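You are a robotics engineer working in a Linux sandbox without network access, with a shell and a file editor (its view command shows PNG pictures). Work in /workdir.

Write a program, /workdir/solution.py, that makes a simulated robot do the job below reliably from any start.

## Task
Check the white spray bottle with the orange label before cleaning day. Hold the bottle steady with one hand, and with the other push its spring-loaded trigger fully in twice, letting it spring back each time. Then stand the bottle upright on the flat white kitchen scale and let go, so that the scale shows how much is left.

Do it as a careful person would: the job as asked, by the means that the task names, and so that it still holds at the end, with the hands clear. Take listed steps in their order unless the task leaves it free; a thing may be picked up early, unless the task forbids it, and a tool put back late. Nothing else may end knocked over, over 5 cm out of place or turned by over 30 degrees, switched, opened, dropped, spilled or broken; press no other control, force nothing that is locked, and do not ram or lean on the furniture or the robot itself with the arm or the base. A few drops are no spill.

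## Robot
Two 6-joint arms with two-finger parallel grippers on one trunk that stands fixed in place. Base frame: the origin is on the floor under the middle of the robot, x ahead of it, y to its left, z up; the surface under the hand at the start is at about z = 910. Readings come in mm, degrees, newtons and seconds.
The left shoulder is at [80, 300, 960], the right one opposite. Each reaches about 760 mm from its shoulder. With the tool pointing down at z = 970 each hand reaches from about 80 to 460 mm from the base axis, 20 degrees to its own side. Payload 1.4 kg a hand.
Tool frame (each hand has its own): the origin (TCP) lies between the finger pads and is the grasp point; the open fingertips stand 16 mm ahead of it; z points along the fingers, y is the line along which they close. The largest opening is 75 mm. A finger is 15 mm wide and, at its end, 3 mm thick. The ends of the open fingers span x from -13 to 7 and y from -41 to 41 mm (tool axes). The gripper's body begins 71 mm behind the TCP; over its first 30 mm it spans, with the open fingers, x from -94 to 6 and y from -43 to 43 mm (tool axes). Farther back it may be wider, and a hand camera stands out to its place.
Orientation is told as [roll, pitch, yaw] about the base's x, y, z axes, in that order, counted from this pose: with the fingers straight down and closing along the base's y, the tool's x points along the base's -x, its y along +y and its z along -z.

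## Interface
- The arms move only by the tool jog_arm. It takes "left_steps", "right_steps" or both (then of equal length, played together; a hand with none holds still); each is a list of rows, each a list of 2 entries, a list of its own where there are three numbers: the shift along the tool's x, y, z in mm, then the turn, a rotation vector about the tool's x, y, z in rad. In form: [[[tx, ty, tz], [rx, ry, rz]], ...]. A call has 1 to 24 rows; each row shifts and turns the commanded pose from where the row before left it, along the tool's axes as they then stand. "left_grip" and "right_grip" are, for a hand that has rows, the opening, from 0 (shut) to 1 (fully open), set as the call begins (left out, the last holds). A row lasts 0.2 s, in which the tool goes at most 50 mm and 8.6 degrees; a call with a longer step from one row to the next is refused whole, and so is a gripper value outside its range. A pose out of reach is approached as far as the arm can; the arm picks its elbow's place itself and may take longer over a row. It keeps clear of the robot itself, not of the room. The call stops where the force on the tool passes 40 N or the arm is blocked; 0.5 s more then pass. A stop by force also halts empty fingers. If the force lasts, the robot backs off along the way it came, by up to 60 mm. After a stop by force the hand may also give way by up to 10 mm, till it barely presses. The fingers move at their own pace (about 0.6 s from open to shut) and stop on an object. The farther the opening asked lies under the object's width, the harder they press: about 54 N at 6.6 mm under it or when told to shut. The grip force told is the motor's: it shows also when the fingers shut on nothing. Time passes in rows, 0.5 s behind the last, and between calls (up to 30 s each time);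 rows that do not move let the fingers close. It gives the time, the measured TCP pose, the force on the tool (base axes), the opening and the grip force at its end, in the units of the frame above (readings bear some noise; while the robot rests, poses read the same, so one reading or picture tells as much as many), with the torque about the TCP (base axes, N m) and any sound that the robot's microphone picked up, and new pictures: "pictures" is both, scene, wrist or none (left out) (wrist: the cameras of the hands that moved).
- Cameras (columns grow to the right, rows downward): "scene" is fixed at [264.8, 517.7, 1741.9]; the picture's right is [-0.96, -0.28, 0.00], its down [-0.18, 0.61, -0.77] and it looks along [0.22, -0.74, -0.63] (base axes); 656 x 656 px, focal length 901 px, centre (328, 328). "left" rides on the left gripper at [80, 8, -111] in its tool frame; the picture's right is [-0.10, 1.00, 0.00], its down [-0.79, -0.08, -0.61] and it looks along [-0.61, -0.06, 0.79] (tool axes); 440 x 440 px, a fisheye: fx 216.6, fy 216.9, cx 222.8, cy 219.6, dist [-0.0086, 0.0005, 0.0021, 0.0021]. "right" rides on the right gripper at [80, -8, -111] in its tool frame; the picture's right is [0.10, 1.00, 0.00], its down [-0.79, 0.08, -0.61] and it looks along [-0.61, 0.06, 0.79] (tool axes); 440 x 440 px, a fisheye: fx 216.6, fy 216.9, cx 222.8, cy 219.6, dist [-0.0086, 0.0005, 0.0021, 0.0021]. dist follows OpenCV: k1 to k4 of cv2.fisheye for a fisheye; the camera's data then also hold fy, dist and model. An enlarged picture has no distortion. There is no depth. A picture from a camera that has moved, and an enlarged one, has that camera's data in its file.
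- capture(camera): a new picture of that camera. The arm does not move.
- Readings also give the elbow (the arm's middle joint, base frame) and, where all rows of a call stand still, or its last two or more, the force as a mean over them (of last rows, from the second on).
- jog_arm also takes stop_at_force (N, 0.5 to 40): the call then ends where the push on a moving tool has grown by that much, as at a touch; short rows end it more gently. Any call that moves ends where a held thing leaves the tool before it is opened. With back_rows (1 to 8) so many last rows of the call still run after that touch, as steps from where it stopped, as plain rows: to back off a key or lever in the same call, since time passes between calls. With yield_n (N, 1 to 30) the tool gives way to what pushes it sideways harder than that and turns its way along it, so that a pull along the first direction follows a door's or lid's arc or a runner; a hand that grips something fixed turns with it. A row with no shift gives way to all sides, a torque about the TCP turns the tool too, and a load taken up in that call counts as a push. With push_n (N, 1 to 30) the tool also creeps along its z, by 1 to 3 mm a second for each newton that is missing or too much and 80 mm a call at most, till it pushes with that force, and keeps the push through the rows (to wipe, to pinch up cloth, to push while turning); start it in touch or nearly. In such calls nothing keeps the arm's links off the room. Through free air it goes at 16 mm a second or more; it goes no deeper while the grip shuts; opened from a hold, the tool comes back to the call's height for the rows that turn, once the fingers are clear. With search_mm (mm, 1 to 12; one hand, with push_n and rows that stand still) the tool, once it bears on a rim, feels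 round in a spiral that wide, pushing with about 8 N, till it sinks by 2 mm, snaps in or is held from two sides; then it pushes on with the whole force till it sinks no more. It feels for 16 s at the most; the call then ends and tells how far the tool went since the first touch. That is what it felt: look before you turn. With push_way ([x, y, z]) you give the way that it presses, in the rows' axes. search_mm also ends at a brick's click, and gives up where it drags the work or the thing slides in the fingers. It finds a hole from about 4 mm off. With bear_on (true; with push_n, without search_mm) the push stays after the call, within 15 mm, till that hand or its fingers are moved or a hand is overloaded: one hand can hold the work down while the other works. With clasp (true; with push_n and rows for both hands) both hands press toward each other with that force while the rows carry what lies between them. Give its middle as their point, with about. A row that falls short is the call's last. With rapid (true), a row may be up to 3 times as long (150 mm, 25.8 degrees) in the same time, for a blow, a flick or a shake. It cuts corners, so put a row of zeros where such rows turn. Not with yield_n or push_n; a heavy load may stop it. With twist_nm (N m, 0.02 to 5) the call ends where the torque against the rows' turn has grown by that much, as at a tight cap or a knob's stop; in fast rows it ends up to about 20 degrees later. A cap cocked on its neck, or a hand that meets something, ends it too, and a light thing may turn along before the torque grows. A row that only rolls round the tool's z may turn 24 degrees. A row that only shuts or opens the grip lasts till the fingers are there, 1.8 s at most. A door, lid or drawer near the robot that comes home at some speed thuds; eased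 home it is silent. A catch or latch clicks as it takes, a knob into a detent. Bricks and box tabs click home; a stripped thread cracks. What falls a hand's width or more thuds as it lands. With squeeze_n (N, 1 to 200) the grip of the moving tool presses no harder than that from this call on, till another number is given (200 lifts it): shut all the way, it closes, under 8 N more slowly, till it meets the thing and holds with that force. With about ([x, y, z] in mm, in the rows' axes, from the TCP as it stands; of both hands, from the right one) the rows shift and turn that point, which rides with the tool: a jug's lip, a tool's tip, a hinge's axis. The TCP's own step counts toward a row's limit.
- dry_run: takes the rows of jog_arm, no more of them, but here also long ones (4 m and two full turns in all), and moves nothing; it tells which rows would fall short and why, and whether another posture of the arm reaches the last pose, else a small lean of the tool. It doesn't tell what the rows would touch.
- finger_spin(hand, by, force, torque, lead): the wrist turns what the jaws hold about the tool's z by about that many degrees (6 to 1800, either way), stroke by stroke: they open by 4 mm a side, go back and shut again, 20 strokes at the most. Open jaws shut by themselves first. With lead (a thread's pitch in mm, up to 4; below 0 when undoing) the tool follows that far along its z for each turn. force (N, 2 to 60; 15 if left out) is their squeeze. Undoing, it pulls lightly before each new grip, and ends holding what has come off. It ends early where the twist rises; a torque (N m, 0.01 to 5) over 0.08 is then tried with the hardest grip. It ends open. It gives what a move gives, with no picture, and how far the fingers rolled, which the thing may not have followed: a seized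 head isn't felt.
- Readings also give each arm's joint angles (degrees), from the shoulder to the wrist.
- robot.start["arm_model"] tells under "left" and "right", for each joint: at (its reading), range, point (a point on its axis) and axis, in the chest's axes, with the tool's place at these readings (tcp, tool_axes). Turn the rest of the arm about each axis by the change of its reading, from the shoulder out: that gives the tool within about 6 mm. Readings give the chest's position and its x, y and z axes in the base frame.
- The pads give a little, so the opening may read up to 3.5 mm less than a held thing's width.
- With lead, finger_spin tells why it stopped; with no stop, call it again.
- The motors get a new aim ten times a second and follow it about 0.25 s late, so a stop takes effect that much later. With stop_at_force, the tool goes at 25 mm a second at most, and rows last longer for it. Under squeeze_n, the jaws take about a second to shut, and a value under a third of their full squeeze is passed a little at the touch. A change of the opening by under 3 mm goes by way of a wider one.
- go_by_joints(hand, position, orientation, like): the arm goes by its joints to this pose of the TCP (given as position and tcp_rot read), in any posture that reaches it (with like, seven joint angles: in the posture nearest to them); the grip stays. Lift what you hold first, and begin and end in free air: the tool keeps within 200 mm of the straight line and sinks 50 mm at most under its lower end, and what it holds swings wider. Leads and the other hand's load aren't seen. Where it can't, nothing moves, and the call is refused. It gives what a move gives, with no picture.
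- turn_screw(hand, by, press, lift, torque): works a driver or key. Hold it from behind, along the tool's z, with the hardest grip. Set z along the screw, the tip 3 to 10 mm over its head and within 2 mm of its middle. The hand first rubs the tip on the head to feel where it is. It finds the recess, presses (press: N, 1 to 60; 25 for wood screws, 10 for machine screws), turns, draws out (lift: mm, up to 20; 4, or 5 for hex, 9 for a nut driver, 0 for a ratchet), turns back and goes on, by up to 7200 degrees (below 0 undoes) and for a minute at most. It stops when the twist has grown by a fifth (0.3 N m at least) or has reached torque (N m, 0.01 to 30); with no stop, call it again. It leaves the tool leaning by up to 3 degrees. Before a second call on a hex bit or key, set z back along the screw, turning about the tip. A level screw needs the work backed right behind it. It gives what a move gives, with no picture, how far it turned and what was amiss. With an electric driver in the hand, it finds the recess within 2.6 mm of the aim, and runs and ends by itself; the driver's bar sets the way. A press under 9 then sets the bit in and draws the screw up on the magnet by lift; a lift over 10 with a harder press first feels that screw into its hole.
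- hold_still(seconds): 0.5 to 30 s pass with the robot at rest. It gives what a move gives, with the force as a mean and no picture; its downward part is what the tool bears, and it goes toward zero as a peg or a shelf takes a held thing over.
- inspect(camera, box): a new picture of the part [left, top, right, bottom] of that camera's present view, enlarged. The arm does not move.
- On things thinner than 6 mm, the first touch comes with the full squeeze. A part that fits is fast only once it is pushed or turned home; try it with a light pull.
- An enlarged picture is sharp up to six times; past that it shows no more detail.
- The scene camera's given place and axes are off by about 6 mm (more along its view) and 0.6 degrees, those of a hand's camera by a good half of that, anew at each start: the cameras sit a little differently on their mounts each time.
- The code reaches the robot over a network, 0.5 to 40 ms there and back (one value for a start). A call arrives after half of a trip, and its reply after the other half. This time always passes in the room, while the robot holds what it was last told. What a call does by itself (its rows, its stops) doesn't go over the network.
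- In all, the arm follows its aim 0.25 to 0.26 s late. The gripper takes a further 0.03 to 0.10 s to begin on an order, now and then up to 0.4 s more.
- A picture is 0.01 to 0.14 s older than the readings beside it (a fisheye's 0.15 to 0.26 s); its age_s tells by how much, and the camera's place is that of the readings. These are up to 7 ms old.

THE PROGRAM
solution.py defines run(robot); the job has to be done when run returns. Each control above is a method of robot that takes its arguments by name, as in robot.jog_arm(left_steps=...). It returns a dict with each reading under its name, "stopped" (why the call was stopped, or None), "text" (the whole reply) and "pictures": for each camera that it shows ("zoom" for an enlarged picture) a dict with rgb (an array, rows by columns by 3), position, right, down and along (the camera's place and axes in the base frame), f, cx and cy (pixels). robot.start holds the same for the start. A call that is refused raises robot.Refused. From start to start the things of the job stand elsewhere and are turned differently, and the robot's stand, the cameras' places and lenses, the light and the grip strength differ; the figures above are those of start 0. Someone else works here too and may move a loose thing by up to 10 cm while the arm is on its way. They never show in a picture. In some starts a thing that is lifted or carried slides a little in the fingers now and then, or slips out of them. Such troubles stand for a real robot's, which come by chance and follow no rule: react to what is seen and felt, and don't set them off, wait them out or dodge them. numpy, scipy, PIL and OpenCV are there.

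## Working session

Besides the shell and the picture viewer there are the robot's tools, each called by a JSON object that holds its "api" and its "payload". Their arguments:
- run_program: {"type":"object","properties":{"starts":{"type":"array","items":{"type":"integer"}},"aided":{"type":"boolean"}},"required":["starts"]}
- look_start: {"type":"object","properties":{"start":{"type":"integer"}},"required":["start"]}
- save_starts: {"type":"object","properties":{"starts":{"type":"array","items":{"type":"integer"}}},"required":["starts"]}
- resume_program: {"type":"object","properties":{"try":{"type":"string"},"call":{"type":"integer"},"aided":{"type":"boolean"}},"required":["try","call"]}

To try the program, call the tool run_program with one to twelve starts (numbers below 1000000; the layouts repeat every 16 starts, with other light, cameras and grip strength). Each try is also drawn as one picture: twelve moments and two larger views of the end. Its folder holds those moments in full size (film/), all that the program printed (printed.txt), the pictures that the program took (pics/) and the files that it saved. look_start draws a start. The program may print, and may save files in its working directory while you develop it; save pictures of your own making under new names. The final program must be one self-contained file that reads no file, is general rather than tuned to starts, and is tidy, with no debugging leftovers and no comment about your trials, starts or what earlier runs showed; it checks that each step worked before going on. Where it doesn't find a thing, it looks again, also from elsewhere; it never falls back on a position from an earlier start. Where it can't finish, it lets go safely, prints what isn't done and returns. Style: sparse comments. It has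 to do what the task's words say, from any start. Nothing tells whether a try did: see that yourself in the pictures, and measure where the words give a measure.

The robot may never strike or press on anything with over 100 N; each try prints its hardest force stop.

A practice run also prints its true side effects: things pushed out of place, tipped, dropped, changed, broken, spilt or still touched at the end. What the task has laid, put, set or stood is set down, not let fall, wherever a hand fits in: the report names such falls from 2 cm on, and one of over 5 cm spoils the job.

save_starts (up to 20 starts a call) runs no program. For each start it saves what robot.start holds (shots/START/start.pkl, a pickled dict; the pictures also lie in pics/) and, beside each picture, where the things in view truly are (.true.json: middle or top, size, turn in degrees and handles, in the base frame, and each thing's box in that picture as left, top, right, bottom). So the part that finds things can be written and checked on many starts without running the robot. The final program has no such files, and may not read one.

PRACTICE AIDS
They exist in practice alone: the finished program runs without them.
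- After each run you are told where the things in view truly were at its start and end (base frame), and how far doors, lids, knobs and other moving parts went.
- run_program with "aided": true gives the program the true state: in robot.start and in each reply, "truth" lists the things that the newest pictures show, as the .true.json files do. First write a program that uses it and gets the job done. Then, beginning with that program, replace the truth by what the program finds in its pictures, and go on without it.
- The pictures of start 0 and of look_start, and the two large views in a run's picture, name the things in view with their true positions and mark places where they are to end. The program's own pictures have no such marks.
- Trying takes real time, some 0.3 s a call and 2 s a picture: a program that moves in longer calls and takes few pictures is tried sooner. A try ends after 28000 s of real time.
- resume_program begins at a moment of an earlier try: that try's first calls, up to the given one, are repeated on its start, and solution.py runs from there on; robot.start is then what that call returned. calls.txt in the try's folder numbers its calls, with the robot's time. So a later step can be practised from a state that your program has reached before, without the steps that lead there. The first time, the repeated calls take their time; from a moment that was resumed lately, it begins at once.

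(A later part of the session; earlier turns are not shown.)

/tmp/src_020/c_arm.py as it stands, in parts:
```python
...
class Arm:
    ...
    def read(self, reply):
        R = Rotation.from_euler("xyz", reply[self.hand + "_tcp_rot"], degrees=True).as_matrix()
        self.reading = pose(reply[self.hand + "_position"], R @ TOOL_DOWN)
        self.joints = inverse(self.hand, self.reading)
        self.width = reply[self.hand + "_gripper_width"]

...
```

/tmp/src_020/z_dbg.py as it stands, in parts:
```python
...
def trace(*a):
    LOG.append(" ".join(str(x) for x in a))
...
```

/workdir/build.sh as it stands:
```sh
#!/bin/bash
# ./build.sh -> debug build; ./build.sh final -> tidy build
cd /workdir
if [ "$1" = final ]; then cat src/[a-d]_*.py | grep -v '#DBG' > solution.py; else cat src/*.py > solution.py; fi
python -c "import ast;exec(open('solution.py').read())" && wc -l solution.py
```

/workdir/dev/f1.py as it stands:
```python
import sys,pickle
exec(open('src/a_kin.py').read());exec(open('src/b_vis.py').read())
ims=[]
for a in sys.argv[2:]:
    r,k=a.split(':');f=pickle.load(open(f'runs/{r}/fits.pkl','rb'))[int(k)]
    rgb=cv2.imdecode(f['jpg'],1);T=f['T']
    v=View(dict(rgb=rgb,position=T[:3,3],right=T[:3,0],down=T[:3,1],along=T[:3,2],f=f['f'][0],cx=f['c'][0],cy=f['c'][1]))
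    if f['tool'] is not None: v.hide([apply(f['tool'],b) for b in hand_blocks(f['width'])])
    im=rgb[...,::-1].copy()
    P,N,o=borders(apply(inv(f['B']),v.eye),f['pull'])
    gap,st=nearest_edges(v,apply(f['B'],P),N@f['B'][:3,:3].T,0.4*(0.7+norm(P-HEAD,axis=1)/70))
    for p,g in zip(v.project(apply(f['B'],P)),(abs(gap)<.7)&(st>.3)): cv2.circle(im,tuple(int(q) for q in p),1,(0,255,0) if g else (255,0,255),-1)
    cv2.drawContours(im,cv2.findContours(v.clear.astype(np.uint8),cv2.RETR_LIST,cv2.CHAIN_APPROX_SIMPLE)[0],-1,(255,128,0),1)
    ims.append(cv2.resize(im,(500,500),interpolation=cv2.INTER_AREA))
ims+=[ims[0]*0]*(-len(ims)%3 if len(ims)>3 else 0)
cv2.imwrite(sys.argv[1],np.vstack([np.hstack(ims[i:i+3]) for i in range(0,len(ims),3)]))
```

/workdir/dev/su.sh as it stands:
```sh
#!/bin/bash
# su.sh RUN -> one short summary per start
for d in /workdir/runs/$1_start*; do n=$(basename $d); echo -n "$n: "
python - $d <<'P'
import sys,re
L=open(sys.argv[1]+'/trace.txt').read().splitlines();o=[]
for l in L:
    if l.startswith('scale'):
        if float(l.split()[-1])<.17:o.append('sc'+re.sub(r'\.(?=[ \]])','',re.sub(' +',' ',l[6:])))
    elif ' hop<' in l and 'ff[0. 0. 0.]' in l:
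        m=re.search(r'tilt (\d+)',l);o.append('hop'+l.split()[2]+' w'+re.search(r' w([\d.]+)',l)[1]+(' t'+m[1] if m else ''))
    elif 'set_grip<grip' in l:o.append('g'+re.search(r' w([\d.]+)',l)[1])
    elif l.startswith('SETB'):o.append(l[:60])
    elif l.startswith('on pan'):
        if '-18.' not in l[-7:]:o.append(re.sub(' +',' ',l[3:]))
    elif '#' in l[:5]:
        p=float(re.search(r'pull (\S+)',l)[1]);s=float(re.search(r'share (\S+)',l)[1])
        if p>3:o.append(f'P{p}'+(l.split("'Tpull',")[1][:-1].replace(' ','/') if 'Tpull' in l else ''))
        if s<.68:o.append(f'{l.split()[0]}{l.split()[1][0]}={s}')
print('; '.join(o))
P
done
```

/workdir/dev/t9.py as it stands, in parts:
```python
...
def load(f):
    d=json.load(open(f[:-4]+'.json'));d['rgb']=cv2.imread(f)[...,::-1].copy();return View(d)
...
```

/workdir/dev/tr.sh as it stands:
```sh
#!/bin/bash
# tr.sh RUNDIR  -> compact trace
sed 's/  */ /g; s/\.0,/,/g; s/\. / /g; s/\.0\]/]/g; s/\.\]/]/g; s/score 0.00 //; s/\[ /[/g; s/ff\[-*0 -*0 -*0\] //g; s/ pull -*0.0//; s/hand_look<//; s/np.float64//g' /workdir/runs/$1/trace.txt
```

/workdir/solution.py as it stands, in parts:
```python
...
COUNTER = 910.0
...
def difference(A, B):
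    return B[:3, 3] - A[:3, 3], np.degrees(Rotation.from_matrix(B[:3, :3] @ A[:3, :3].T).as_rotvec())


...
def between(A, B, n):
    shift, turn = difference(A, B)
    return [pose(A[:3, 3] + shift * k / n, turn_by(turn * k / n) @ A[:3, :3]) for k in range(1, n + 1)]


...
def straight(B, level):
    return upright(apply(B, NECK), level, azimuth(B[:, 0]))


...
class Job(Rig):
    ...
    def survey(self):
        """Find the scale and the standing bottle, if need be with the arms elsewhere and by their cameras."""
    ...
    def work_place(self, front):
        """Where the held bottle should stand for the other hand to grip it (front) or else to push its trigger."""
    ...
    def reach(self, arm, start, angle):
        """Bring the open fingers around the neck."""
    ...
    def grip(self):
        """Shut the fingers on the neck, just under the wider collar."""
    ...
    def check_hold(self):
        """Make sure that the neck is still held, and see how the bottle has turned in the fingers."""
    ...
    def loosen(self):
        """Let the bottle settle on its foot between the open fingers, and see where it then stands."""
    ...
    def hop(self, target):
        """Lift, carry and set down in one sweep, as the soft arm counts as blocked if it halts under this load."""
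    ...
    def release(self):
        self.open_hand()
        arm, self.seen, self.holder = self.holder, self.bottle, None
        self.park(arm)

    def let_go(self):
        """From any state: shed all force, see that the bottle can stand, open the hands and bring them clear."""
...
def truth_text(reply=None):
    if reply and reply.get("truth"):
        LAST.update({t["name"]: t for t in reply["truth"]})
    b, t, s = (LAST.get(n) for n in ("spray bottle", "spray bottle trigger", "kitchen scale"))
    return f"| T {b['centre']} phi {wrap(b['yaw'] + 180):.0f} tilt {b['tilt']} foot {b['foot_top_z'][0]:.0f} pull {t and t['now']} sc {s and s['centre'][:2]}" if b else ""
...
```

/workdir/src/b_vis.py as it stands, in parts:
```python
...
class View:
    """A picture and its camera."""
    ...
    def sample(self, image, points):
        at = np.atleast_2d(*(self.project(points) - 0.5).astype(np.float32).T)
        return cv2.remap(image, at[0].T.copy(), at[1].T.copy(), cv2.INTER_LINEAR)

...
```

```bash
cd /workdir; ls runs | tail -3; dev/su.sh 023; python dev/f1.py /tmp/o.png 022_start30:14 022_start30:15 022_start30:21
```

```text
023_start42
023_start43
023_start44
023_start32: g30.3; hopl w30.3 t0; g29.9; P20.5/20.0; P20.3/20.0; sc[ 526 -256] 0 0.11; g30.0; hopr w29.4 t2; pan [-1.7 4.2 0. ]
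023_start33: g30.2; P19.7/20.0; P19.8/20.0; sc[ 572 -254] 0 0.06; g29.4; hopr w29.4 t1; pan [2.3 1.9 0. ]
023_start34: g29.9; P21.4/20.0; P21.4/20.0; g29.8; hopr w29.8 t0; pan [ 0.9 -1.8 0. ]
023_start35: g30.5; hopl w30.5 t2; g30.2; P19.8/20.0; P19.8/20.0; sc[ 426 -270] 0 0.07; g30.5; hopr w30.5 t0; pan [-4.1 -6.8 0. ]
023_start36: g30.1; hopl w29.9 t0; #5s=0.47; g30.3; hopr w30.2 t1; g29.9; P19.5/20.0; P19.4/20.0; g29.8; hopr w30.4 t2; pan [-2.6 -5.2 0. ]
023_start37: g30.5; hopl w30.5 t1; g30.5; P20.3/20.0; P20.1/20.0; sc[460 -14] -90 0.07; g30.3; hopr w30.3 t0; pan [-4.8 2.5 0. ]
023_start38: g30.2; hopr w30.2 t1; g30.2; P20.2/20.0; P19.8/20.0; g30.3; hopr w30.3 t0; pan [-4.6 0.1 0. ]
023_start39: sc[ 500 -192] 0 0.16; g30.2; hopr w30.1 t2; g30.3; P20.1/20.0; P20.3/20.0; g29.8; hopr w31.0 t1; pan [-6.4 -5.2 0. ]
023_start41: g30.2; hopr w30.2 t4; sc[560 382] 0 0.16; g29.9; P19.7/20.0; P19.6/20.0; sc[560 382] 0 0.16; g29.9; hopr w29.9 t1; pan [-3.4 -1.6 0. ]
023_start42: sc[ 536 -124] -90 0.1; g29.8; hopl w29.3 t11; #5s=0.57; sc[ 554 -146] 0 0.11; g30.5; hopr w30.8 t2; sc[ 530 -172] -90 0.12; g30.0; P19.8/20.0; P19.8/20.0; sc[ 530 -172] -90 0.13; g29.6; hopr w29.2 t0; pan [ 2.1 -4.2 0. ]
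023_start43: g30.4; hopl w30.4 t0; g30.0; P20.1/20.0; P19.9/20.0; sc[ 418 -196] -2 0.06; g30.3; hopr w30.3 t0; pan [-0. 4.8 0. ]
023_start44: sc[362 0] 84 0.04; g30.2; hopr w29.9 t1; g29.8; P19.5/20.0; P19.5/20.0; g30.1; hopr w29.4 t3; pan [-3.4 0.7 0. ]
```

View /tmp/o.png

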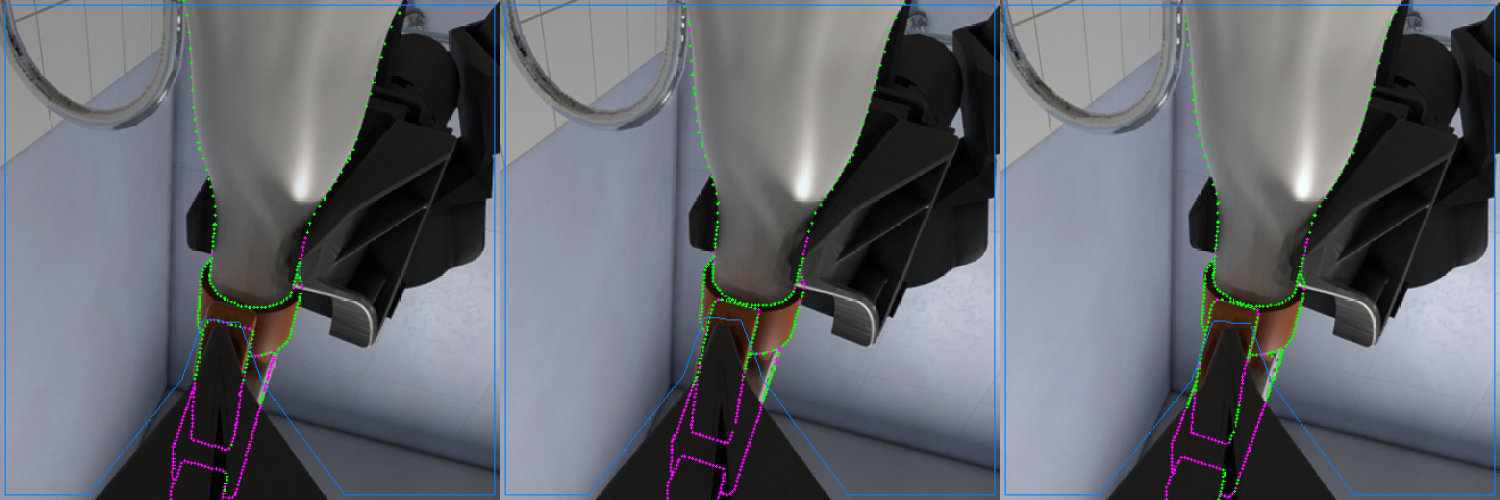

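```bash
cd /workdir; dev/tr.sh 023_start42 | sed -n 1,50p | cut -c1-250; ls runs/023_start42 runs/023_start42/film
```

```text
1.4 park<let_go l [304 298 1000] az -69 e[-1.8 0.3 0.2][-0 -0 -0.1] F[-3 -1 -4] w75.1 | T [566, 40, 1045] phi -172 tilt 0 foot 910 sc [560, -127]
4.5 swing<park l [385 302 1012] az 1 e[-0.1 1.5 2.3][0.1 -0.2 0.6] F[2 -1 2] w75.1 | T [566, 40, 1045] phi -172 tilt 0 foot 910 sc [560, -127]
5.8 park<let_go r [305 -300 1000] az 90 e[-1.7 -0.2 0 ][0 0.2 -0.1] F[-0 0 -3] w74.9 | T [566, 40, 1045] phi -172 tilt 0 foot 910 sc [560, -127]
8.9 swing<park r [385 -299 1012] az -0 e[-0.3 0.6 1.9][-0 -0.2 -0.2] F[2 0 2] w74.9 | T [566, 40, 1045] phi -172 tilt 0 foot 910 sc [560, -127]
 #0 scene scene_look<locate_bottle share 0.98 head[558.3 29.3 1149.9] phi -172.4 tilt 0.9 | T [566, 40, 1045] phi -172 tilt 0 foot 910 pull -0.0 sc [560, -127]
scale [556 -148] 0 0.37
grips [(99, 'left', False, 15), (4.3, 'left', True, 180), (99, 'right', False, -30), (4.9, 'right', True, 180)]
13.7 swing<reach l [431 4 1095] az 7 e[-1.2 -1.6 -3.3][-0.3 0.5 -0.3] F[-1 3 0] w75.1 | T [566, 40, 1045] phi -172 tilt 0 foot 910 sc [560, -127]
camera left [7.2 4.5 -2.2]
 #1 left hand_search<look_standing share 0.96 head[571 42.4 1137.4] phi -170.4 tilt 2.6 neck[-2.2 22.6 143.5] tip[128.3 17.4 191.3] 
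16.1 reach<hold_for_pushing l [503 31 1097] az 10 e[-0.2 0.1 -1 ][0.3 0.4 0 ] F[-2 2 -1] w75.1 | T [566, 40, 1045] phi -172 tilt 0 foot 910 sc [560, -127]
 #2 left look_standing share 0.96 head[572.2 41.7 1139.7] phi -170.6 tilt 0.6 neck[4.7 -0.9 69.7] tip[54.3 -0.7 191.7] 
18.1 reach<hold_for_pushing l [568 39 1096] az 9 e[0.2 -0.1 -1.3][0.3 0.2 0.4] F[-4 3 0] w75.1 | T [566, 40, 1045] phi -172 tilt 0 foot 910 sc [560, -127]
 #3 left look_standing share 0.97 head[572.4 38.8 1140.1] phi -170.5 tilt 0.0 neck[-1.4 -1.3 4 ] tip[-11.4 -1.2 192.6] 
drift [-7.4 -15.9 0 ] offsets [-0 0.1 0 -1.4 -0.4 -1.4]
 #4 scene scene_look<reach share 0.89 head[557.9 29.6 1150.4] phi -172.4 tilt 0.9 | T [566, 40, 1045] phi -172 tilt 0 foot 910 pull -0.0 sc [560, -127]
drift [-7.4 -15.9 0 ] offsets [-0 0.1 0 -1.4 -0.4 -1.4]
scale [536 -124] -90 0.1
work 1012360506.0300305 1.3126723079376164
21.1 set_grip<grip l [561 23 1097] az 9 e[0.5 -1 0 ][0.1 -0 0.2] F[-2 1 0] w29.8 | T [566, 39, 1045] phi -172 tilt 0 foot 910 sc [560, -127]
22.0 hop<stand_at l [561 23 1098] az 9 e[0.4 -0.6 0.7][-0.1 -0.2 0.1] ff[0 0 2.9] F[-2 -0 -1] w29.8 | T [566, 39, 1045] phi -172 tilt 0 foot 910 sc [560, -127]
27.4 hop<stand_at l [559 64 1107] az -70 e[-1 -0.4 11.9][-0.4 -1.7 -0 ] F[1 0 3] w29.3 | T [557, 96, 1051] phi 108 tilt 11 foot 908 sc [560, -127]
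 #5 scene scene_look<check_hold share 0.57 head[541.6 69.9 1176 ] phi 103.5 tilt 6.7 | T [557, 96, 1051] phi 108 tilt 11 foot 908 pull -0.0 sc [560, -127]
drift [3.9 -22.2 0 ] offsets [-0 0.1 0 -1.4 -0.4 -1.4]
scale [556 -148] 0 0.47
32.5 set_grip<open_hand l [570 58 1108] az -70 e[-0.9 0.5 12.5][-0.5 -1.8 -0 ] F[0 -0 0] w37.1 | T [553, 111, 1047] phi 108 tilt 3 foot 909 sc [560, -127]
34.2 set_grip<open_hand l [570 58 1108] az -70 e[-0.9 0.5 12.4][-0.5 -1.8 -0 ] F[-0 1 -1] w74.9 | T [545, 109, 1047] phi 109 tilt 4 foot 908 sc [560, -127]
 #6 left look_standing share 0.99 head[552.3 69 1141.6] phi 110.4 tilt 4.7 neck[4.1 -10.4 -19 ] tip[-32.4 -10.8 203.3] 
 #7 scene scene_look<loosen share 0.69 head[535 88.9 1150.1] phi 109.1 tilt 4.4 | T [545, 109, 1047] phi 110 tilt 4 foot 908 pull -0.0 sc [560, -127]
drift [-6.9 -7.2 0 ] offsets [0.1 0.1 -0.5 0.2 -0.6 -2.6]
work -0.42093256168135795 -0.42093256168135795
38.6 park<release l [514 198 1095] az -70 e[-0.5 0.1 -0.3][0.1 0 0.3] F[5 0 0] w74.9 | T [548, 118, 1045] phi 110 tilt 0 foot 910 sc [560, -127]
42.1 swing<park l [385 302 1013] az 0 e[-0.5 1.7 2.9][0.2 -0.4 -0.1] F[3 1 3] w74.9 | T [548, 118, 1045] phi 110 tilt 0 foot 910 sc [560, -127]
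 #8 scene scene_look<locate_bottle share 0.96 head[540.8 103.6 1147.7] phi 109.4 tilt 0.7 | T [548, 118, 1045] phi 110 tilt 0 foot 910 pull -0.0 sc [560, -127]
scale [556 -148] 0 0.5
grips [(99, 'left', False, 10), (6.2, 'left', True, 190), (0.7, 'right', False, -30), (99, 'right', True, 170)]
47.7 swing<reach r [521 -32 1097] az 79 e[-0.3 -0.3 -1.3][0 0.5 -0.2] F[-6 -1 -1] w74.9 | T [548, 118, 1045] phi 110 tilt 0 foot 910 sc [560, -127]
camera right [-4.4 1 0.8]
 #9 right hand_search<look_standing share 0.94 head[547.7 115.8 1141.2] phi 109.2 tilt 1.6 neck[-2.7 0.4 151.3] tip[-117.3 67.3 191.4] 
50.0 reach<hold_for_pushing r [535 48 1096] az 79 e[0.3 0.2 -1.1][-0.2 0.2 0.1] F[-6 -2 -0] w74.9 | T [548, 118, 1045] phi 110 tilt 0 foot 910 sc [560, -127]
 #10 right look_standing share 0.95 head[549.5 116 1141.5] phi 109.3 tilt 0.4 neck[2.6 -2 69.5] tip[-45.6 28.6 190.5] 
52.1 reach<hold_for_pushing r [546 113 1097] az 80 e[-0.6 0.4 -1.1][-0 0.4 0.2] F[-7 -4 -0] w74.9 | T [548, 118, 1045] phi 110 tilt 0 foot 910 sc [560, -127]
 #11 right look_standing share 0.89 head[548.2 116.3 1141.6] phi 110.0 tilt 0.5 neck[-2.3 -2.1 4.1] tip[11 -3.9 191.7] 
drift [-1.7 -17.4 0 ] offsets [-0 -0.1 -0.2 1.3 1.1 0.6]
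 #12 scene scene_look<reach share 0.92 head[540.7 103.6 1147.9] phi 109.4 tilt 0.6 | T [548, 118, 1045] phi 110 tilt 0 foot 910 pull -0.0 sc [560, -127]
drift [-1.6 -17.3 0 ] offsets [-0 -0.1 -0.2 1.3 1.1 0.6]
scale [554 -146] 0 0.11
work 9.885693182289687 3.2820367783571363
54.6 grip<stand_at r [546 96 1096] az 80 e[0.2 0.2 -1.8][0 0.4 -0 ] F[-5 -3 -0] w74.9 | T [548, 118, 1045] phi 110 tilt 0 foot 910 sc [560, -127]
 #13 right grip share 0.91 head[546.6 98.1 1140.2] phi 110.3 tilt 0.3 neck[-1.4 -0.9 2.6] tip[11.4 -5.7 192.8] 
runs/023_start42:
calls.txt
film
film.png
fits.pkl
pics
printed.txt
sheet0.jpg
sheet1.jpg
solution.py
trace.txt

runs/023_start42/film:
00_0s.png
01_10s.png
02_27s.png
03_35s.png
04_43s.png
05_58s.png
06_70s.png
07_88s.png
08_105s.png
09_111s.png
10_128s.png
11_133s.png
```

View /workdir/runs/023_start42/sheet0.jpg

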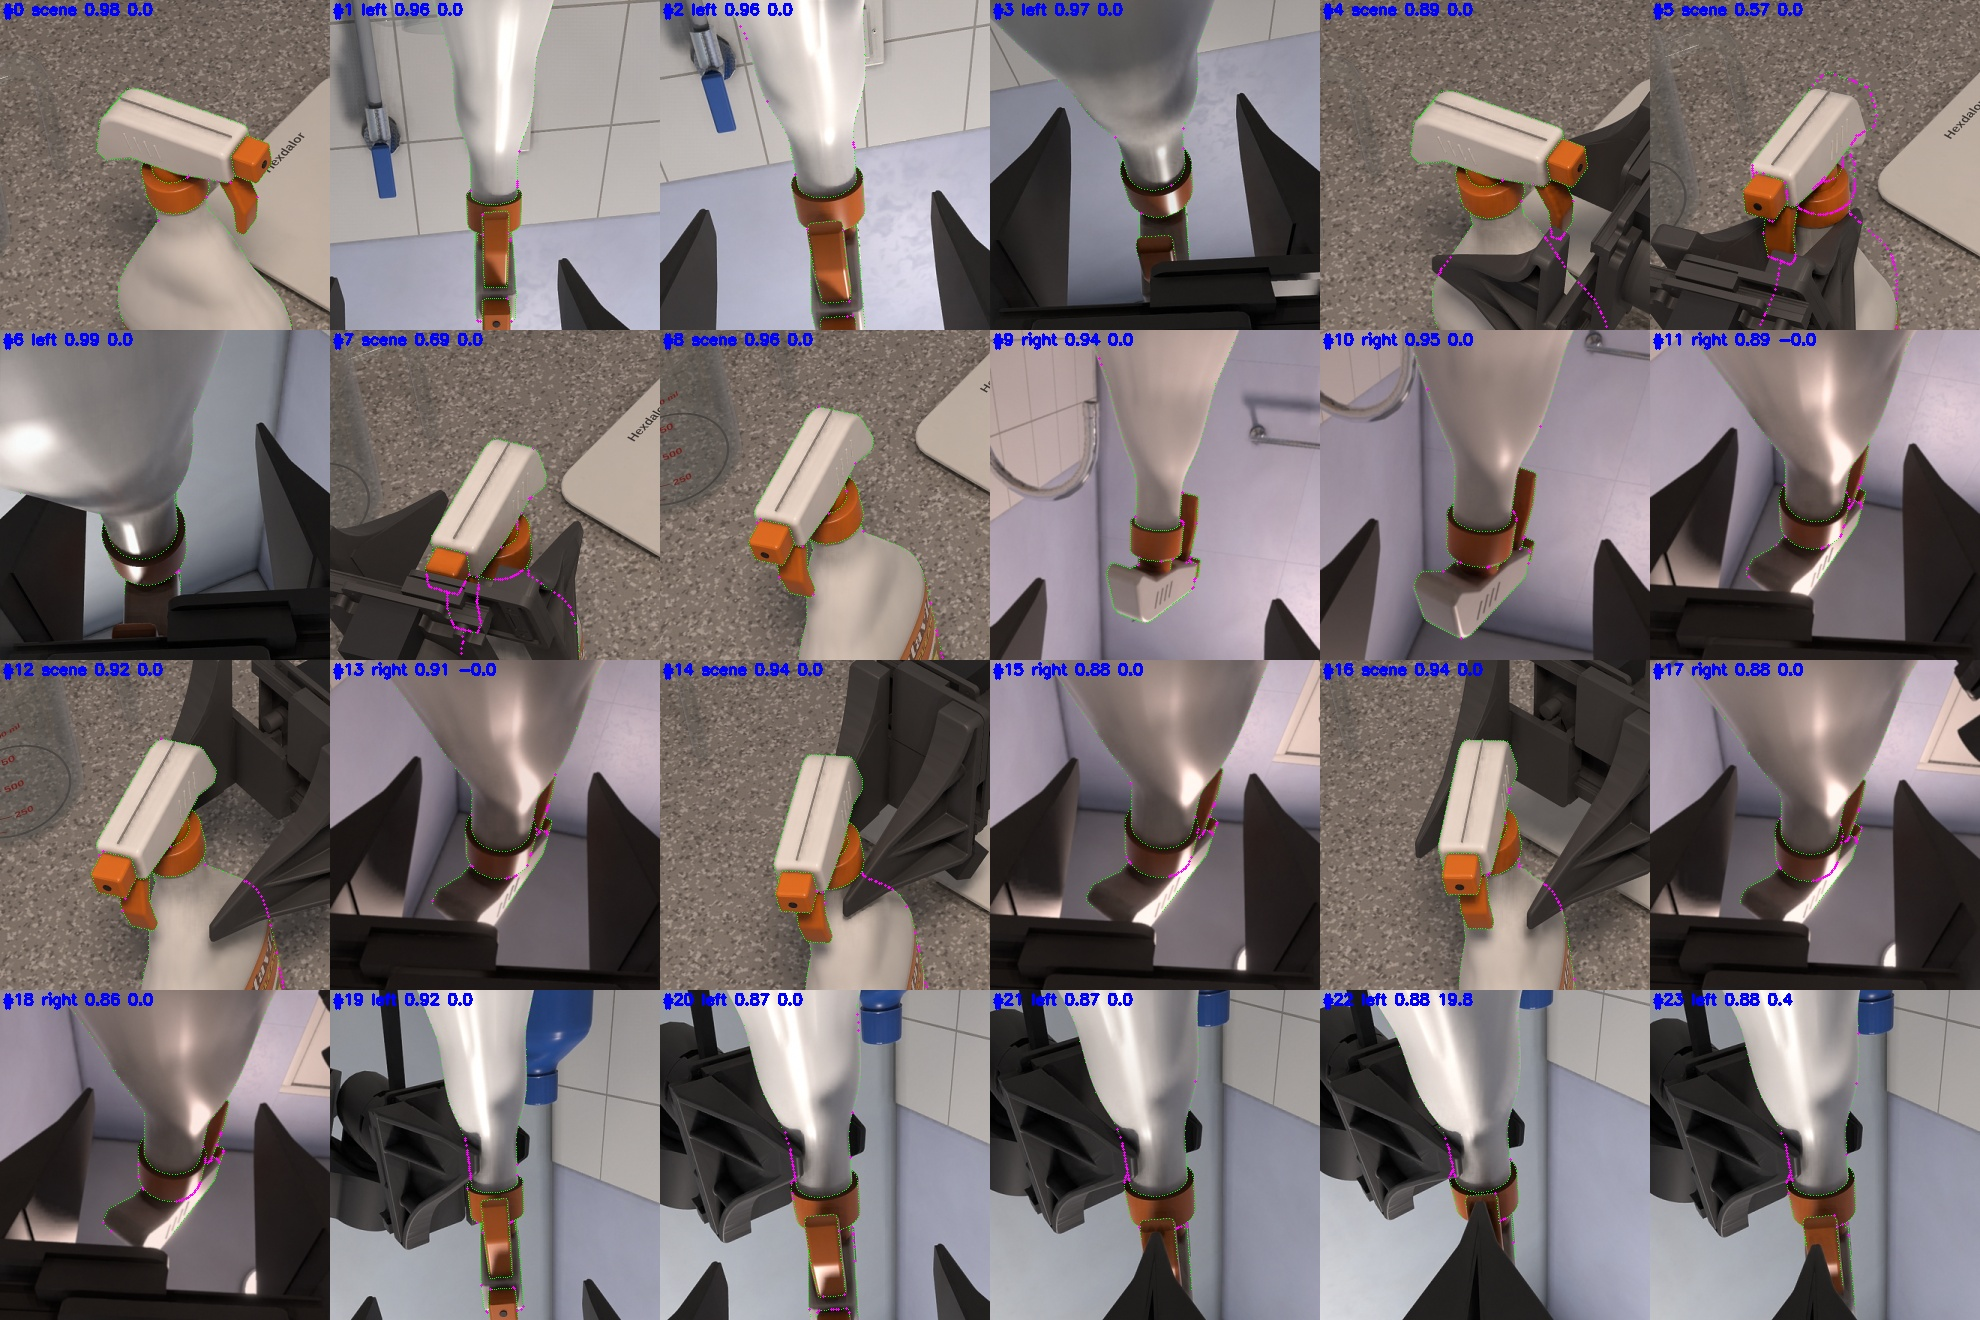

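```bash
cd /workdir; cat dev/mont.py; ls runs/023_start42/pics | tail -8; python - <<'E'
import cv2,glob,json,numpy as np,re
exec(open('src/a_kin.py').read());exec(open('src/b_vis.py').read())
ims=[]
for d in sorted(glob.glob('runs/023_start*')):
    sc=re.findall(r'sc \[([-\d.]+), ([-\d.]+)\]',open(d+'/trace.txt').read())[-1]
    f=sorted(glob.glob(d+'/pics/*_scene.png'))[-1]
    j=json.load(open(f[:-4]+'.json')); im=cv2.imread(f)
    v=View(dict(j,rgb=im))
    g=np.dstack(np.meshgrid(np.arange(40,-40,-.33),np.arange(20,-20,-.33)))
    P=np.dstack([g[...,1]-86+float(sc[0]),g[...,0]+10+float(sc[1]),0*g[...,0]+928])
    o=v.sample(im,P); cv2.putText(o,d[-2:],(2,14),0,.5,(0,0,255),1); ims.append(o)
cv2.imwrite('/tmp/o.png',np.vstack([np.hstack(ims[i:i+4]) for i in range(0,12,4)]))
E
```

```text
import sys
from PIL import Image
out,cols,size=sys.argv[1],int(sys.argv[2]),int(sys.argv[3]); fs=sys.argv[4:]
im=Image.new('RGB',(cols*size,((len(fs)-1)//cols+1)*size))
for i,f in enumerate(fs):
    a=Image.open(f).convert('RGB'); k=size/max(a.size)
    im.paste(a.resize((int(a.width*k),int(a.height*k)),Image.LANCZOS),((i%cols)*size,(i//cols)*size))
im.save(out)
118_zoom.json
118_zoom.png
122_scene.json
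122_scene.png
123_zoom.json
123_zoom.png
124_scene.json
124_scene.png
```

View /tmp/o.png

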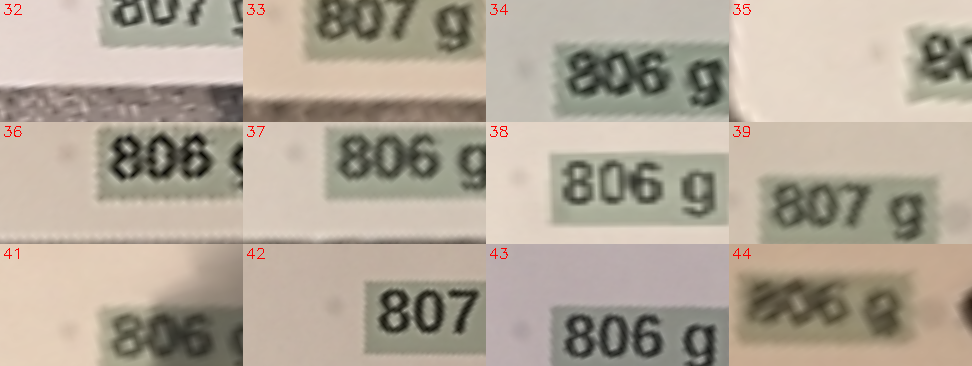

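View /workdir/runs/023_start42/film.png

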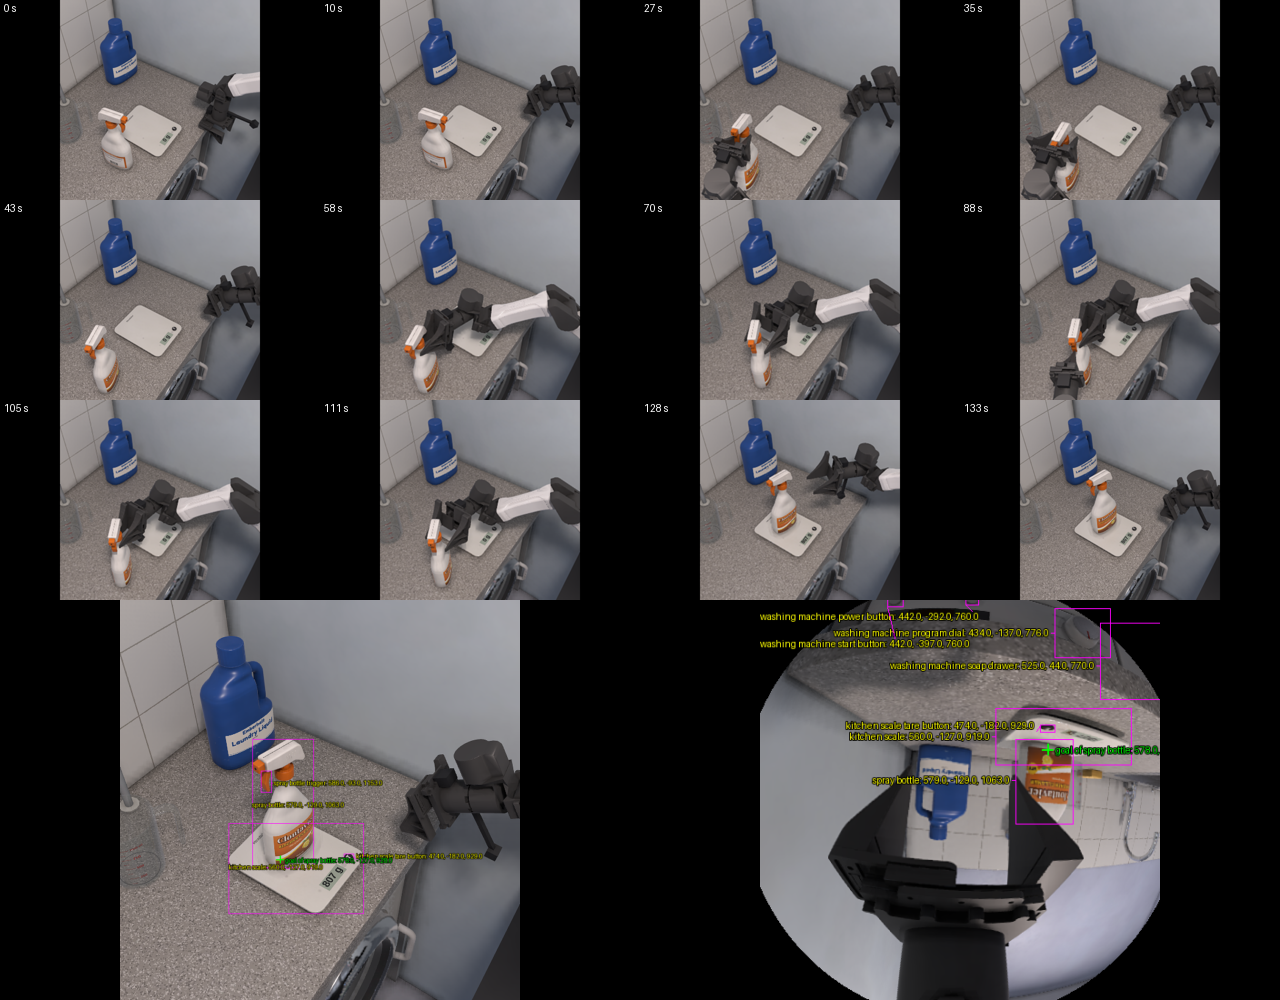

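```bash
cd /workdir; cp -r src /tmp/src_023; ./build.sh; cat >> solution.py <<'E'

def run2(robot, job):
    job.let_go()
    B = job.survey()
    job.reach(job.left, B, 180)
    target = job.work_place(True)
    start = straight(job.bottle, COUNTER)
    for name, T in (("in place", start), ("half", between(start, target, 2)[0]), ("rest", target), ("back", start), ("full", target)):
        job.grip(); job.hop(T)
        print(name, job.left.width, difference(job.left.aim, job.left.tool), truth_text())
        job.check_hold(); job.loosen()
    job.release()
E
```

```text
1177 solution.py
```

{"api": "run_program", "payload": {"starts": [42], "aided": true}}

```text
start 42: the program ran to its end; ended at 99 s after 71 calls; force stops 0; side effects: none; picture: runs/024_start42/film.png
truly, at the start (base frame, mm): spray bottle middle [566.0, 40.0, 1045.0], turned 8.0 degrees; spray bottle trigger middle [529.0, 34.0, 1135.0], turned to -0.0 degrees (shut 0.0, open 20.0); kitchen scale pan top [578.0, -127.0, 928.0], turned -90.0 degrees; washing machine power button middle [442.0, -292.0, 760.0], slid to -0.0 (shut 0.0, open 2.0); washing machine start button middle [442.0, -397.0, 760.0], slid to -0.0 (shut 0.0, open 2.0); kitchen scale tare button middle [474.0, -182.0, 929.0], slid to -0.0 (shut 0.0, open 2.0); washing machine program dial middle [434.0, -137.0, 776.0], turned to 0.0 degrees (shut 0.0, open 315.0); kitchen scale middle [560.0, -127.0, 919.0], turned -90.0 degrees; washing machine soap drawer middle [525.0, 44.0, 770.0], slid to 0.0 (shut 0.0, open 200.0)
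truly, at the end (base frame, mm): spray bottle middle [559.0, 81.0, 1045.0], turned -70.0 degrees; spray bottle trigger middle [547.0, 115.0, 1135.0], turned to -0.0 degrees (shut 0.0, open 20.0); kitchen scale pan top [578.0, -127.0, 928.0], turned -90.0 degrees; kitchen scale tare button middle [474.0, -182.0, 929.0], slid to -0.0 (shut 0.0, open 2.0); washing machine power button middle [442.0, -292.0, 760.0], slid to -0.0 (shut 0.0, open 2.0); kitchen scale middle [560.0, -127.0, 919.0], turned -90.0 degrees; washing machine start button middle [442.0, -397.0, 760.0], slid to -0.0 (shut 0.0, open 2.0); washing machine program dial middle [434.0, -137.0, 776.0], turned to 0.0 degrees (shut 0.0, open 315.0); washing machine soap drawer middle [525.0, 44.0, 770.0], slid to 0.0 (shut 0.0, open 200.0)
truly, parts that move: spray bottle trigger turns from 0 (shut) to 20 (open) degrees: -0 at the start, -0 to -0 on the way, -0 at the end; washing machine power button slides from 0 (shut) to 2 (open) mm: -0 at the start, -0 to -0 on the way, -0 at the end; washing machine start button slides from 0 (shut) to 2 (open) mm: -0 at the start, -0 to -0 on the way, -0 at the end; kitchen scale tare button slides from 0 (shut) to 2 (open) mm: -0 at the start, -0 to -0 on the way, -0 at the end; washing machine program dial turns from 0 (shut) to 315 (open) degrees: 0 at the start, 0 to 0 on the way, 0 at the end; washing machine soap drawer slides from 0 (shut) to 200 (open) mm: 0 at the start, 0 to 0 on the way, 0 at the end; washer inlet tap turns from 0 (shut) to 90 (open) degrees: 90 at the start, 90 to 90 on the way, 90 at the end; washer mains rocker turns from -7 (shut) to 7 (open) degrees: 7 at the start, 7 to 7 on the way, 7 at the end
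in place 30.0 (array([-0.7, -0.4,  1.9]), array([0.3, 0.1, 0. ])) | T [565.0, 41.0, 1045.0] phi -171 tilt 0 foot 910 pull -0.0 sc [560.0, -127.0]
half 29.6 (array([-1.3, -1. ,  6.4]), array([-0.4, -0.6, -0.3])) | T [557.0, 60.0, 1045.0] phi 148 tilt 1 foot 910 pull -0.0 sc [560.0, -127.0]
rest 30.5 (array([-1.7, -1.2,  1.6]), array([ 0. , -0.2, -0.4])) | T [561.0, 80.0, 1045.0] phi 109 tilt 1 foot 910 pull -0.0 sc [560.0, -127.0]
back 29.5 (array([-0.7,  0.4,  5.6]), array([-0.1, -0.3,  0.2])) | T [561.0, 33.0, 1046.0] phi -170 tilt 2 foot 909 pull -0.0 sc [560.0, -127.0]
full 29.9 (array([-1.7, -1.4,  1.6]), array([ 0.1,  0.2, -0.4])) | T [562.0, 80.0, 1045.0] phi 110 tilt 1 foot 910 pull -0.0 sc [560.0, -127.0]
```

```bash
cd /workdir; dev/tr.sh 024_start42 | grep -E "left (look|grip)|set_grip<grip|hop" | cut -c1-200; sed -i 's/for name, T in .*/for name, T in (("full", target), ("back", start)) * 4:/' solution.py
```

```text
 #2 left look_standing share 0.95 head[572.5 42 1139.8] phi -170.6 tilt 0.7 neck[3.6 -1.6 69.8] tip[54.3 -1.2 190.3] 
 #3 left look_standing share 0.95 head[572.3 39.4 1140.6] phi -170.4 tilt 0.1 neck[-1.5 -0.7 4.3] tip[-11.1 -0.6 192.4] 
20.4 set_grip<grip l [561 23 1096] az 9 e[-0 -0.5 -0.8][0.5 0.1 -0.1] F[-4 2 0] w30.0 | T [566, 40, 1045] phi -172 tilt 0 foot 910 sc [560, -127]
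21.3 hop<run2 l [561 23 1097] az 9 e[0.3 -0.2 0.1][0.4 -0 -0.2] ff[0 0 2.9] F[-4 4 -3] w30.0 | T [566, 40, 1045] phi -172 tilt 0 foot 910 sc [560, -127]
26.6 hop<run2 l [560 23 1096] az 9 e[-0.7 -0.4 1.9][0.3 0.1 0 ] F[1 -0 3] w30.0 | T [565, 41, 1045] phi -171 tilt 0 foot 910 sc [560, -127]
 #6 left look_standing share 0.96 head[563.2 24.9 1140.5] phi -170.2 tilt 0.0 neck[-1.6 0 3.5] tip[-11.9 0.2 192.5] 
33.7 set_grip<grip l [561 24 1096] az 9 e[-0.8 -0.6 2.1][0.3 0.1 -0.1] F[-0 1 1] w30.2 | T [565, 41, 1045] phi -171 tilt 0 foot 910 sc [560, -127]
34.7 hop<run2 l [560 24 1097] az 9 e[-1.4 -1.2 2.8][0.2 -0.1 -0.1] ff[0 0 2.9] F[0 0 2] w30.2 | T [565, 41, 1045] phi -171 tilt 0 foot 910 sc [560, -127]
40.1 hop<run2 l [558 42 1101] az -31 e[-1.3 -1 6.4][-0.4 -0.6 -0.3] F[-1 1 1] w29.6 | T [557, 60, 1045] phi 148 tilt 1 foot 910 sc [560, -127]
 #9 left look_standing share 0.96 head[553.9 44.1 1140.8] phi 149.5 tilt 1.4 neck[1.4 -0.2 -0.4] tip[-15.3 -0.1 196.1] 
 #11 left grip share 0.96 head[553.1 44.8 1140.7] phi 148.9 tilt 0.7 neck[-2.1 -0.5 4.2] tip[-11.3 -0.5 191.7] 
50.2 set_grip<grip l [550 47 1096] az -32 e[-0.3 0.2 -0.9][-0.2 0.1 -0.1] F[4 -1 -0] w30.5 | T [555, 61, 1045] phi 148 tilt 0 foot 910 sc [560, -127]
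51.1 hop<run2 l [550 47 1098] az -31 e[-0.4 0.4 0.5][-0.2 -0.1 0 ] ff[0 0 2.9] F[5 -3 -5] w30.5 | T [555, 61, 1045] phi 148 tilt 0 foot 910 sc [560, -127]
56.5 hop<run2 l [557 63 1096] az -71 e[-1.7 -1.2 1.6][0 -0.2 -0.4] F[2 -0 1] w30.5 | T [561, 80, 1045] phi 109 tilt 1 foot 910 sc [560, -127]
 #13 left look_standing share 0.98 head[557.4 61.7 1141.3] phi 109.9 tilt 1.2 neck[-2.7 -2.3 3 ] tip[-12.7 -2.2 191.2] 
 #15 left grip share 0.97 head[556.3 62.3 1140.8] phi 109.0 tilt 0.6 neck[-0.6 1.2 4.8] tip[-10.5 1.2 193.3] 
65.0 set_grip<grip l [555 67 1097] az -71 e[-1.1 -0.2 -0.7][-0.1 0.2 -0 ] F[0 -0 -1] w30.0 | T [559, 81, 1045] phi 109 tilt 0 foot 910 sc [560, -127]
65.9 hop<run2 l [555 66 1098] az -71 e[-0.9 -0.6 0.4][-0.1 -0 0 ] ff[0 0 2.9] F[2 1 -2] w30.0 | T [559, 81, 1045] phi 109 tilt 0 foot 910 sc [560, -127]
71.3 hop<run2 l [560 21 1101] az 10 e[-0.7 0.4 5.6][-0.1 -0.3 0.2] F[0 -0 2] w29.5 | T [561, 33, 1046] phi -170 tilt 2 foot 909 sc [560, -127]
 #17 left look_standing share 0.96 head[553.2 12.9 1139.9] phi -171.2 tilt 0.5 neck[1.5 -2.1 -7.1] tip[-21.7 -2.5 197.6] 
 #19 left grip share 0.83 head[552 12.3 1142.6] phi -170.9 tilt 0.3 neck[-3.8 -2 4.2] tip[-11.6 -2.1 190.2] 
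 #20 left grip share 0.96 head[551.6 12 1140.2] phi -171.1 tilt 0.3 neck[2.8 -0.8 3 ] tip[-11.5 -0.9 197 ] 
 #21 left grip share 0.97 head[551.7 11.5 1140.3] phi -171.1 tilt 0.3 neck[1.5 -1.1 3.8] tip[-11 -1.2 195.6] 
82.3 set_grip<grip l [547 11 1098] az 9 e[-0.6 0.3 0.2][0.1 -0.1 -0.1] F[3 -1 -1] w29.9 | T [553, 31, 1045] phi -171 tilt 0 foot 910 sc [560, -127]
83.2 hop<run2 l [547 12 1099] az 9 e[-0.7 0.5 1.5][-0 -0.2 -0.1] ff[0 0 2.9] F[1 -1 -4] w29.9 | T [553, 31, 1045] phi -171 tilt 0 foot 910 sc [560, -127]
88.6 hop<run2 l [558 63 1097] az -70 e[-1.7 -1.4 1.6][0.1 0.2 -0.4] F[3 -0 -0] w29.9 | T [562, 80, 1045] phi 110 tilt 1 foot 910 sc [560, -127]
 #23 left look_standing share 0.96 head[559 61.3 1140.4] phi 110.1 tilt 0.7 neck[-0.8 -2.7 3.7] tip[-11.6 -2.7 193.2] 
```

{"api": "run_program", "payload": {"starts": [42], "aided": true}}

```text
start 42: the program crashed; ended at 80 s after 59 calls; force stops 0; side effects: spray is still touched; picture: runs/025_start42/film.png
truly, at the start (base frame, mm): spray bottle middle [566.0, 40.0, 1045.0], turned 8.0 degrees; spray bottle trigger middle [529.0, 34.0, 1135.0], turned to -0.0 degrees (shut 0.0, open 20.0); kitchen scale pan top [578.0, -127.0, 928.0], turned -90.0 degrees; washing machine power button middle [442.0, -292.0, 760.0], slid to -0.0 (shut 0.0, open 2.0); washing machine start button middle [442.0, -397.0, 760.0], slid to -0.0 (shut 0.0, open 2.0); kitchen scale tare button middle [474.0, -182.0, 929.0], slid to -0.0 (shut 0.0, open 2.0); washing machine program dial middle [434.0, -137.0, 776.0], turned to 0.0 degrees (shut 0.0, open 315.0); kitchen scale middle [560.0, -127.0, 919.0], turned -90.0 degrees; washing machine soap drawer middle [525.0, 44.0, 770.0], slid to 0.0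 (shut 0.0, open 200.0)
truly, at the end (base frame, mm): spray bottle middle [545.0, 26.0, 1045.0], turned 16.0 degrees; spray bottle trigger middle [510.0, 15.0, 1135.0], turned to -0.0 degrees (shut 0.0, open 20.0); kitchen scale pan top [578.0, -127.0, 928.0], turned -90.0 degrees; kitchen scale tare button middle [474.0, -182.0, 929.0], slid to -0.0 (shut 0.0, open 2.0); kitchen scale middle [560.0, -127.0, 919.0], turned -90.0 degrees; washing machine power button middle [442.0, -292.0, 760.0], slid to -0.0 (shut 0.0, open 2.0); measuring jug middle [800.0, 42.0, 982.0], turned -120.0 degrees; washing machine start button middle [442.0, -397.0, 760.0], slid to -0.0 (shut 0.0, open 2.0); washing machine program dial middle [434.0, -137.0, 776.0], turned to 0.0 degrees (shut 0.0, open 315.0); washing machine soap drawer middle [525.0, 44.0, 770.0], slid to 0.0 (shut 0.0, open 200.0); bare soap bar middle [900.0, 223.0, 924.0], turned -180.0 degrees
truly, parts that move: spray bottle trigger turns from 0 (shut) to 20 (open) degrees: -0 at the start, -0 to -0 on the way, -0 at the end; washing machine power button slides from 0 (shut) to 2 (open) mm: -0 at the start, -0 to -0 on the way, -0 at the end; washing machine start button slides from 0 (shut) to 2 (open) mm: -0 at the start, -0 to -0 on the way, -0 at the end; kitchen scale tare button slides from 0 (shut) to 2 (open) mm: -0 at the start, -0 to -0 on the way, -0 at the end; washing machine program dial turns from 0 (shut) to 315 (open) degrees: 0 at the start, 0 to 0 on the way, 0 at the end; washing machine soap drawer slides from 0 (shut) to 200 (open) mm: 0 at the start, 0 to 0 on the way, 0 at the end; washer inlet tap turns from 0 (shut) to 90 (open) degrees: 90 at the start, 90 to 90 on the way, 90 at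 the end; washer mains rocker turns from -7 (shut) to 7 (open) degrees: 7 at the start, 7 to 7 on the way, 7 at the end
full 29.6 (array([-1.3, -1.1,  4.1]), array([-0. , -0.5, -0.3])) | T [557.0, 87.0, 1046.0] phi 108 tilt 2 foot 909 pull -0.0 sc [560.0, -127.0]
back 29.8 (array([-0.2,  0.2,  2.1]), array([ 0.1,  0.2, -0. ])) | T [565.0, 35.0, 1045.0] phi -171 tilt 1 foot 910 pull -0.0 sc [560.0, -127.0]
full 31.9 (array([-0.8, -0.1,  9.5]), array([-0.4, -0.7,  0. ])) | T [562.0, 83.0, 1046.0] phi 109 tilt 3 foot 909 pull -0.0 sc [560.0, -127.0]
back 29.1 (array([-1.4,  0.4,  8.5]), array([-0.6, -0.7, -0.1])) | T [555.0, 34.0, 1050.0] phi -171 tilt 8 foot 908 pull -0.0 sc [560.0, -127.0]
Traceback (most recent call last):
  File "solution.py", line 1115, in run
    run2(robot, job)  #DBG
    ~~~~^^^^^^^^^^^^
  File "solution.py", line 1188, in run2
    job.check_hold(); job.loosen()
                      ~~~~~~~~~~^^
  File "solution.py", line 967, in loosen
    B = self.look_standing(arm, self.bottle, self.level_under(self.bottle))
  File "solution.py", line 828, in look_standing
    raise Setback("the bottle does not stand upright")
<run_path>.Setback: the bottle does not stand upright
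```

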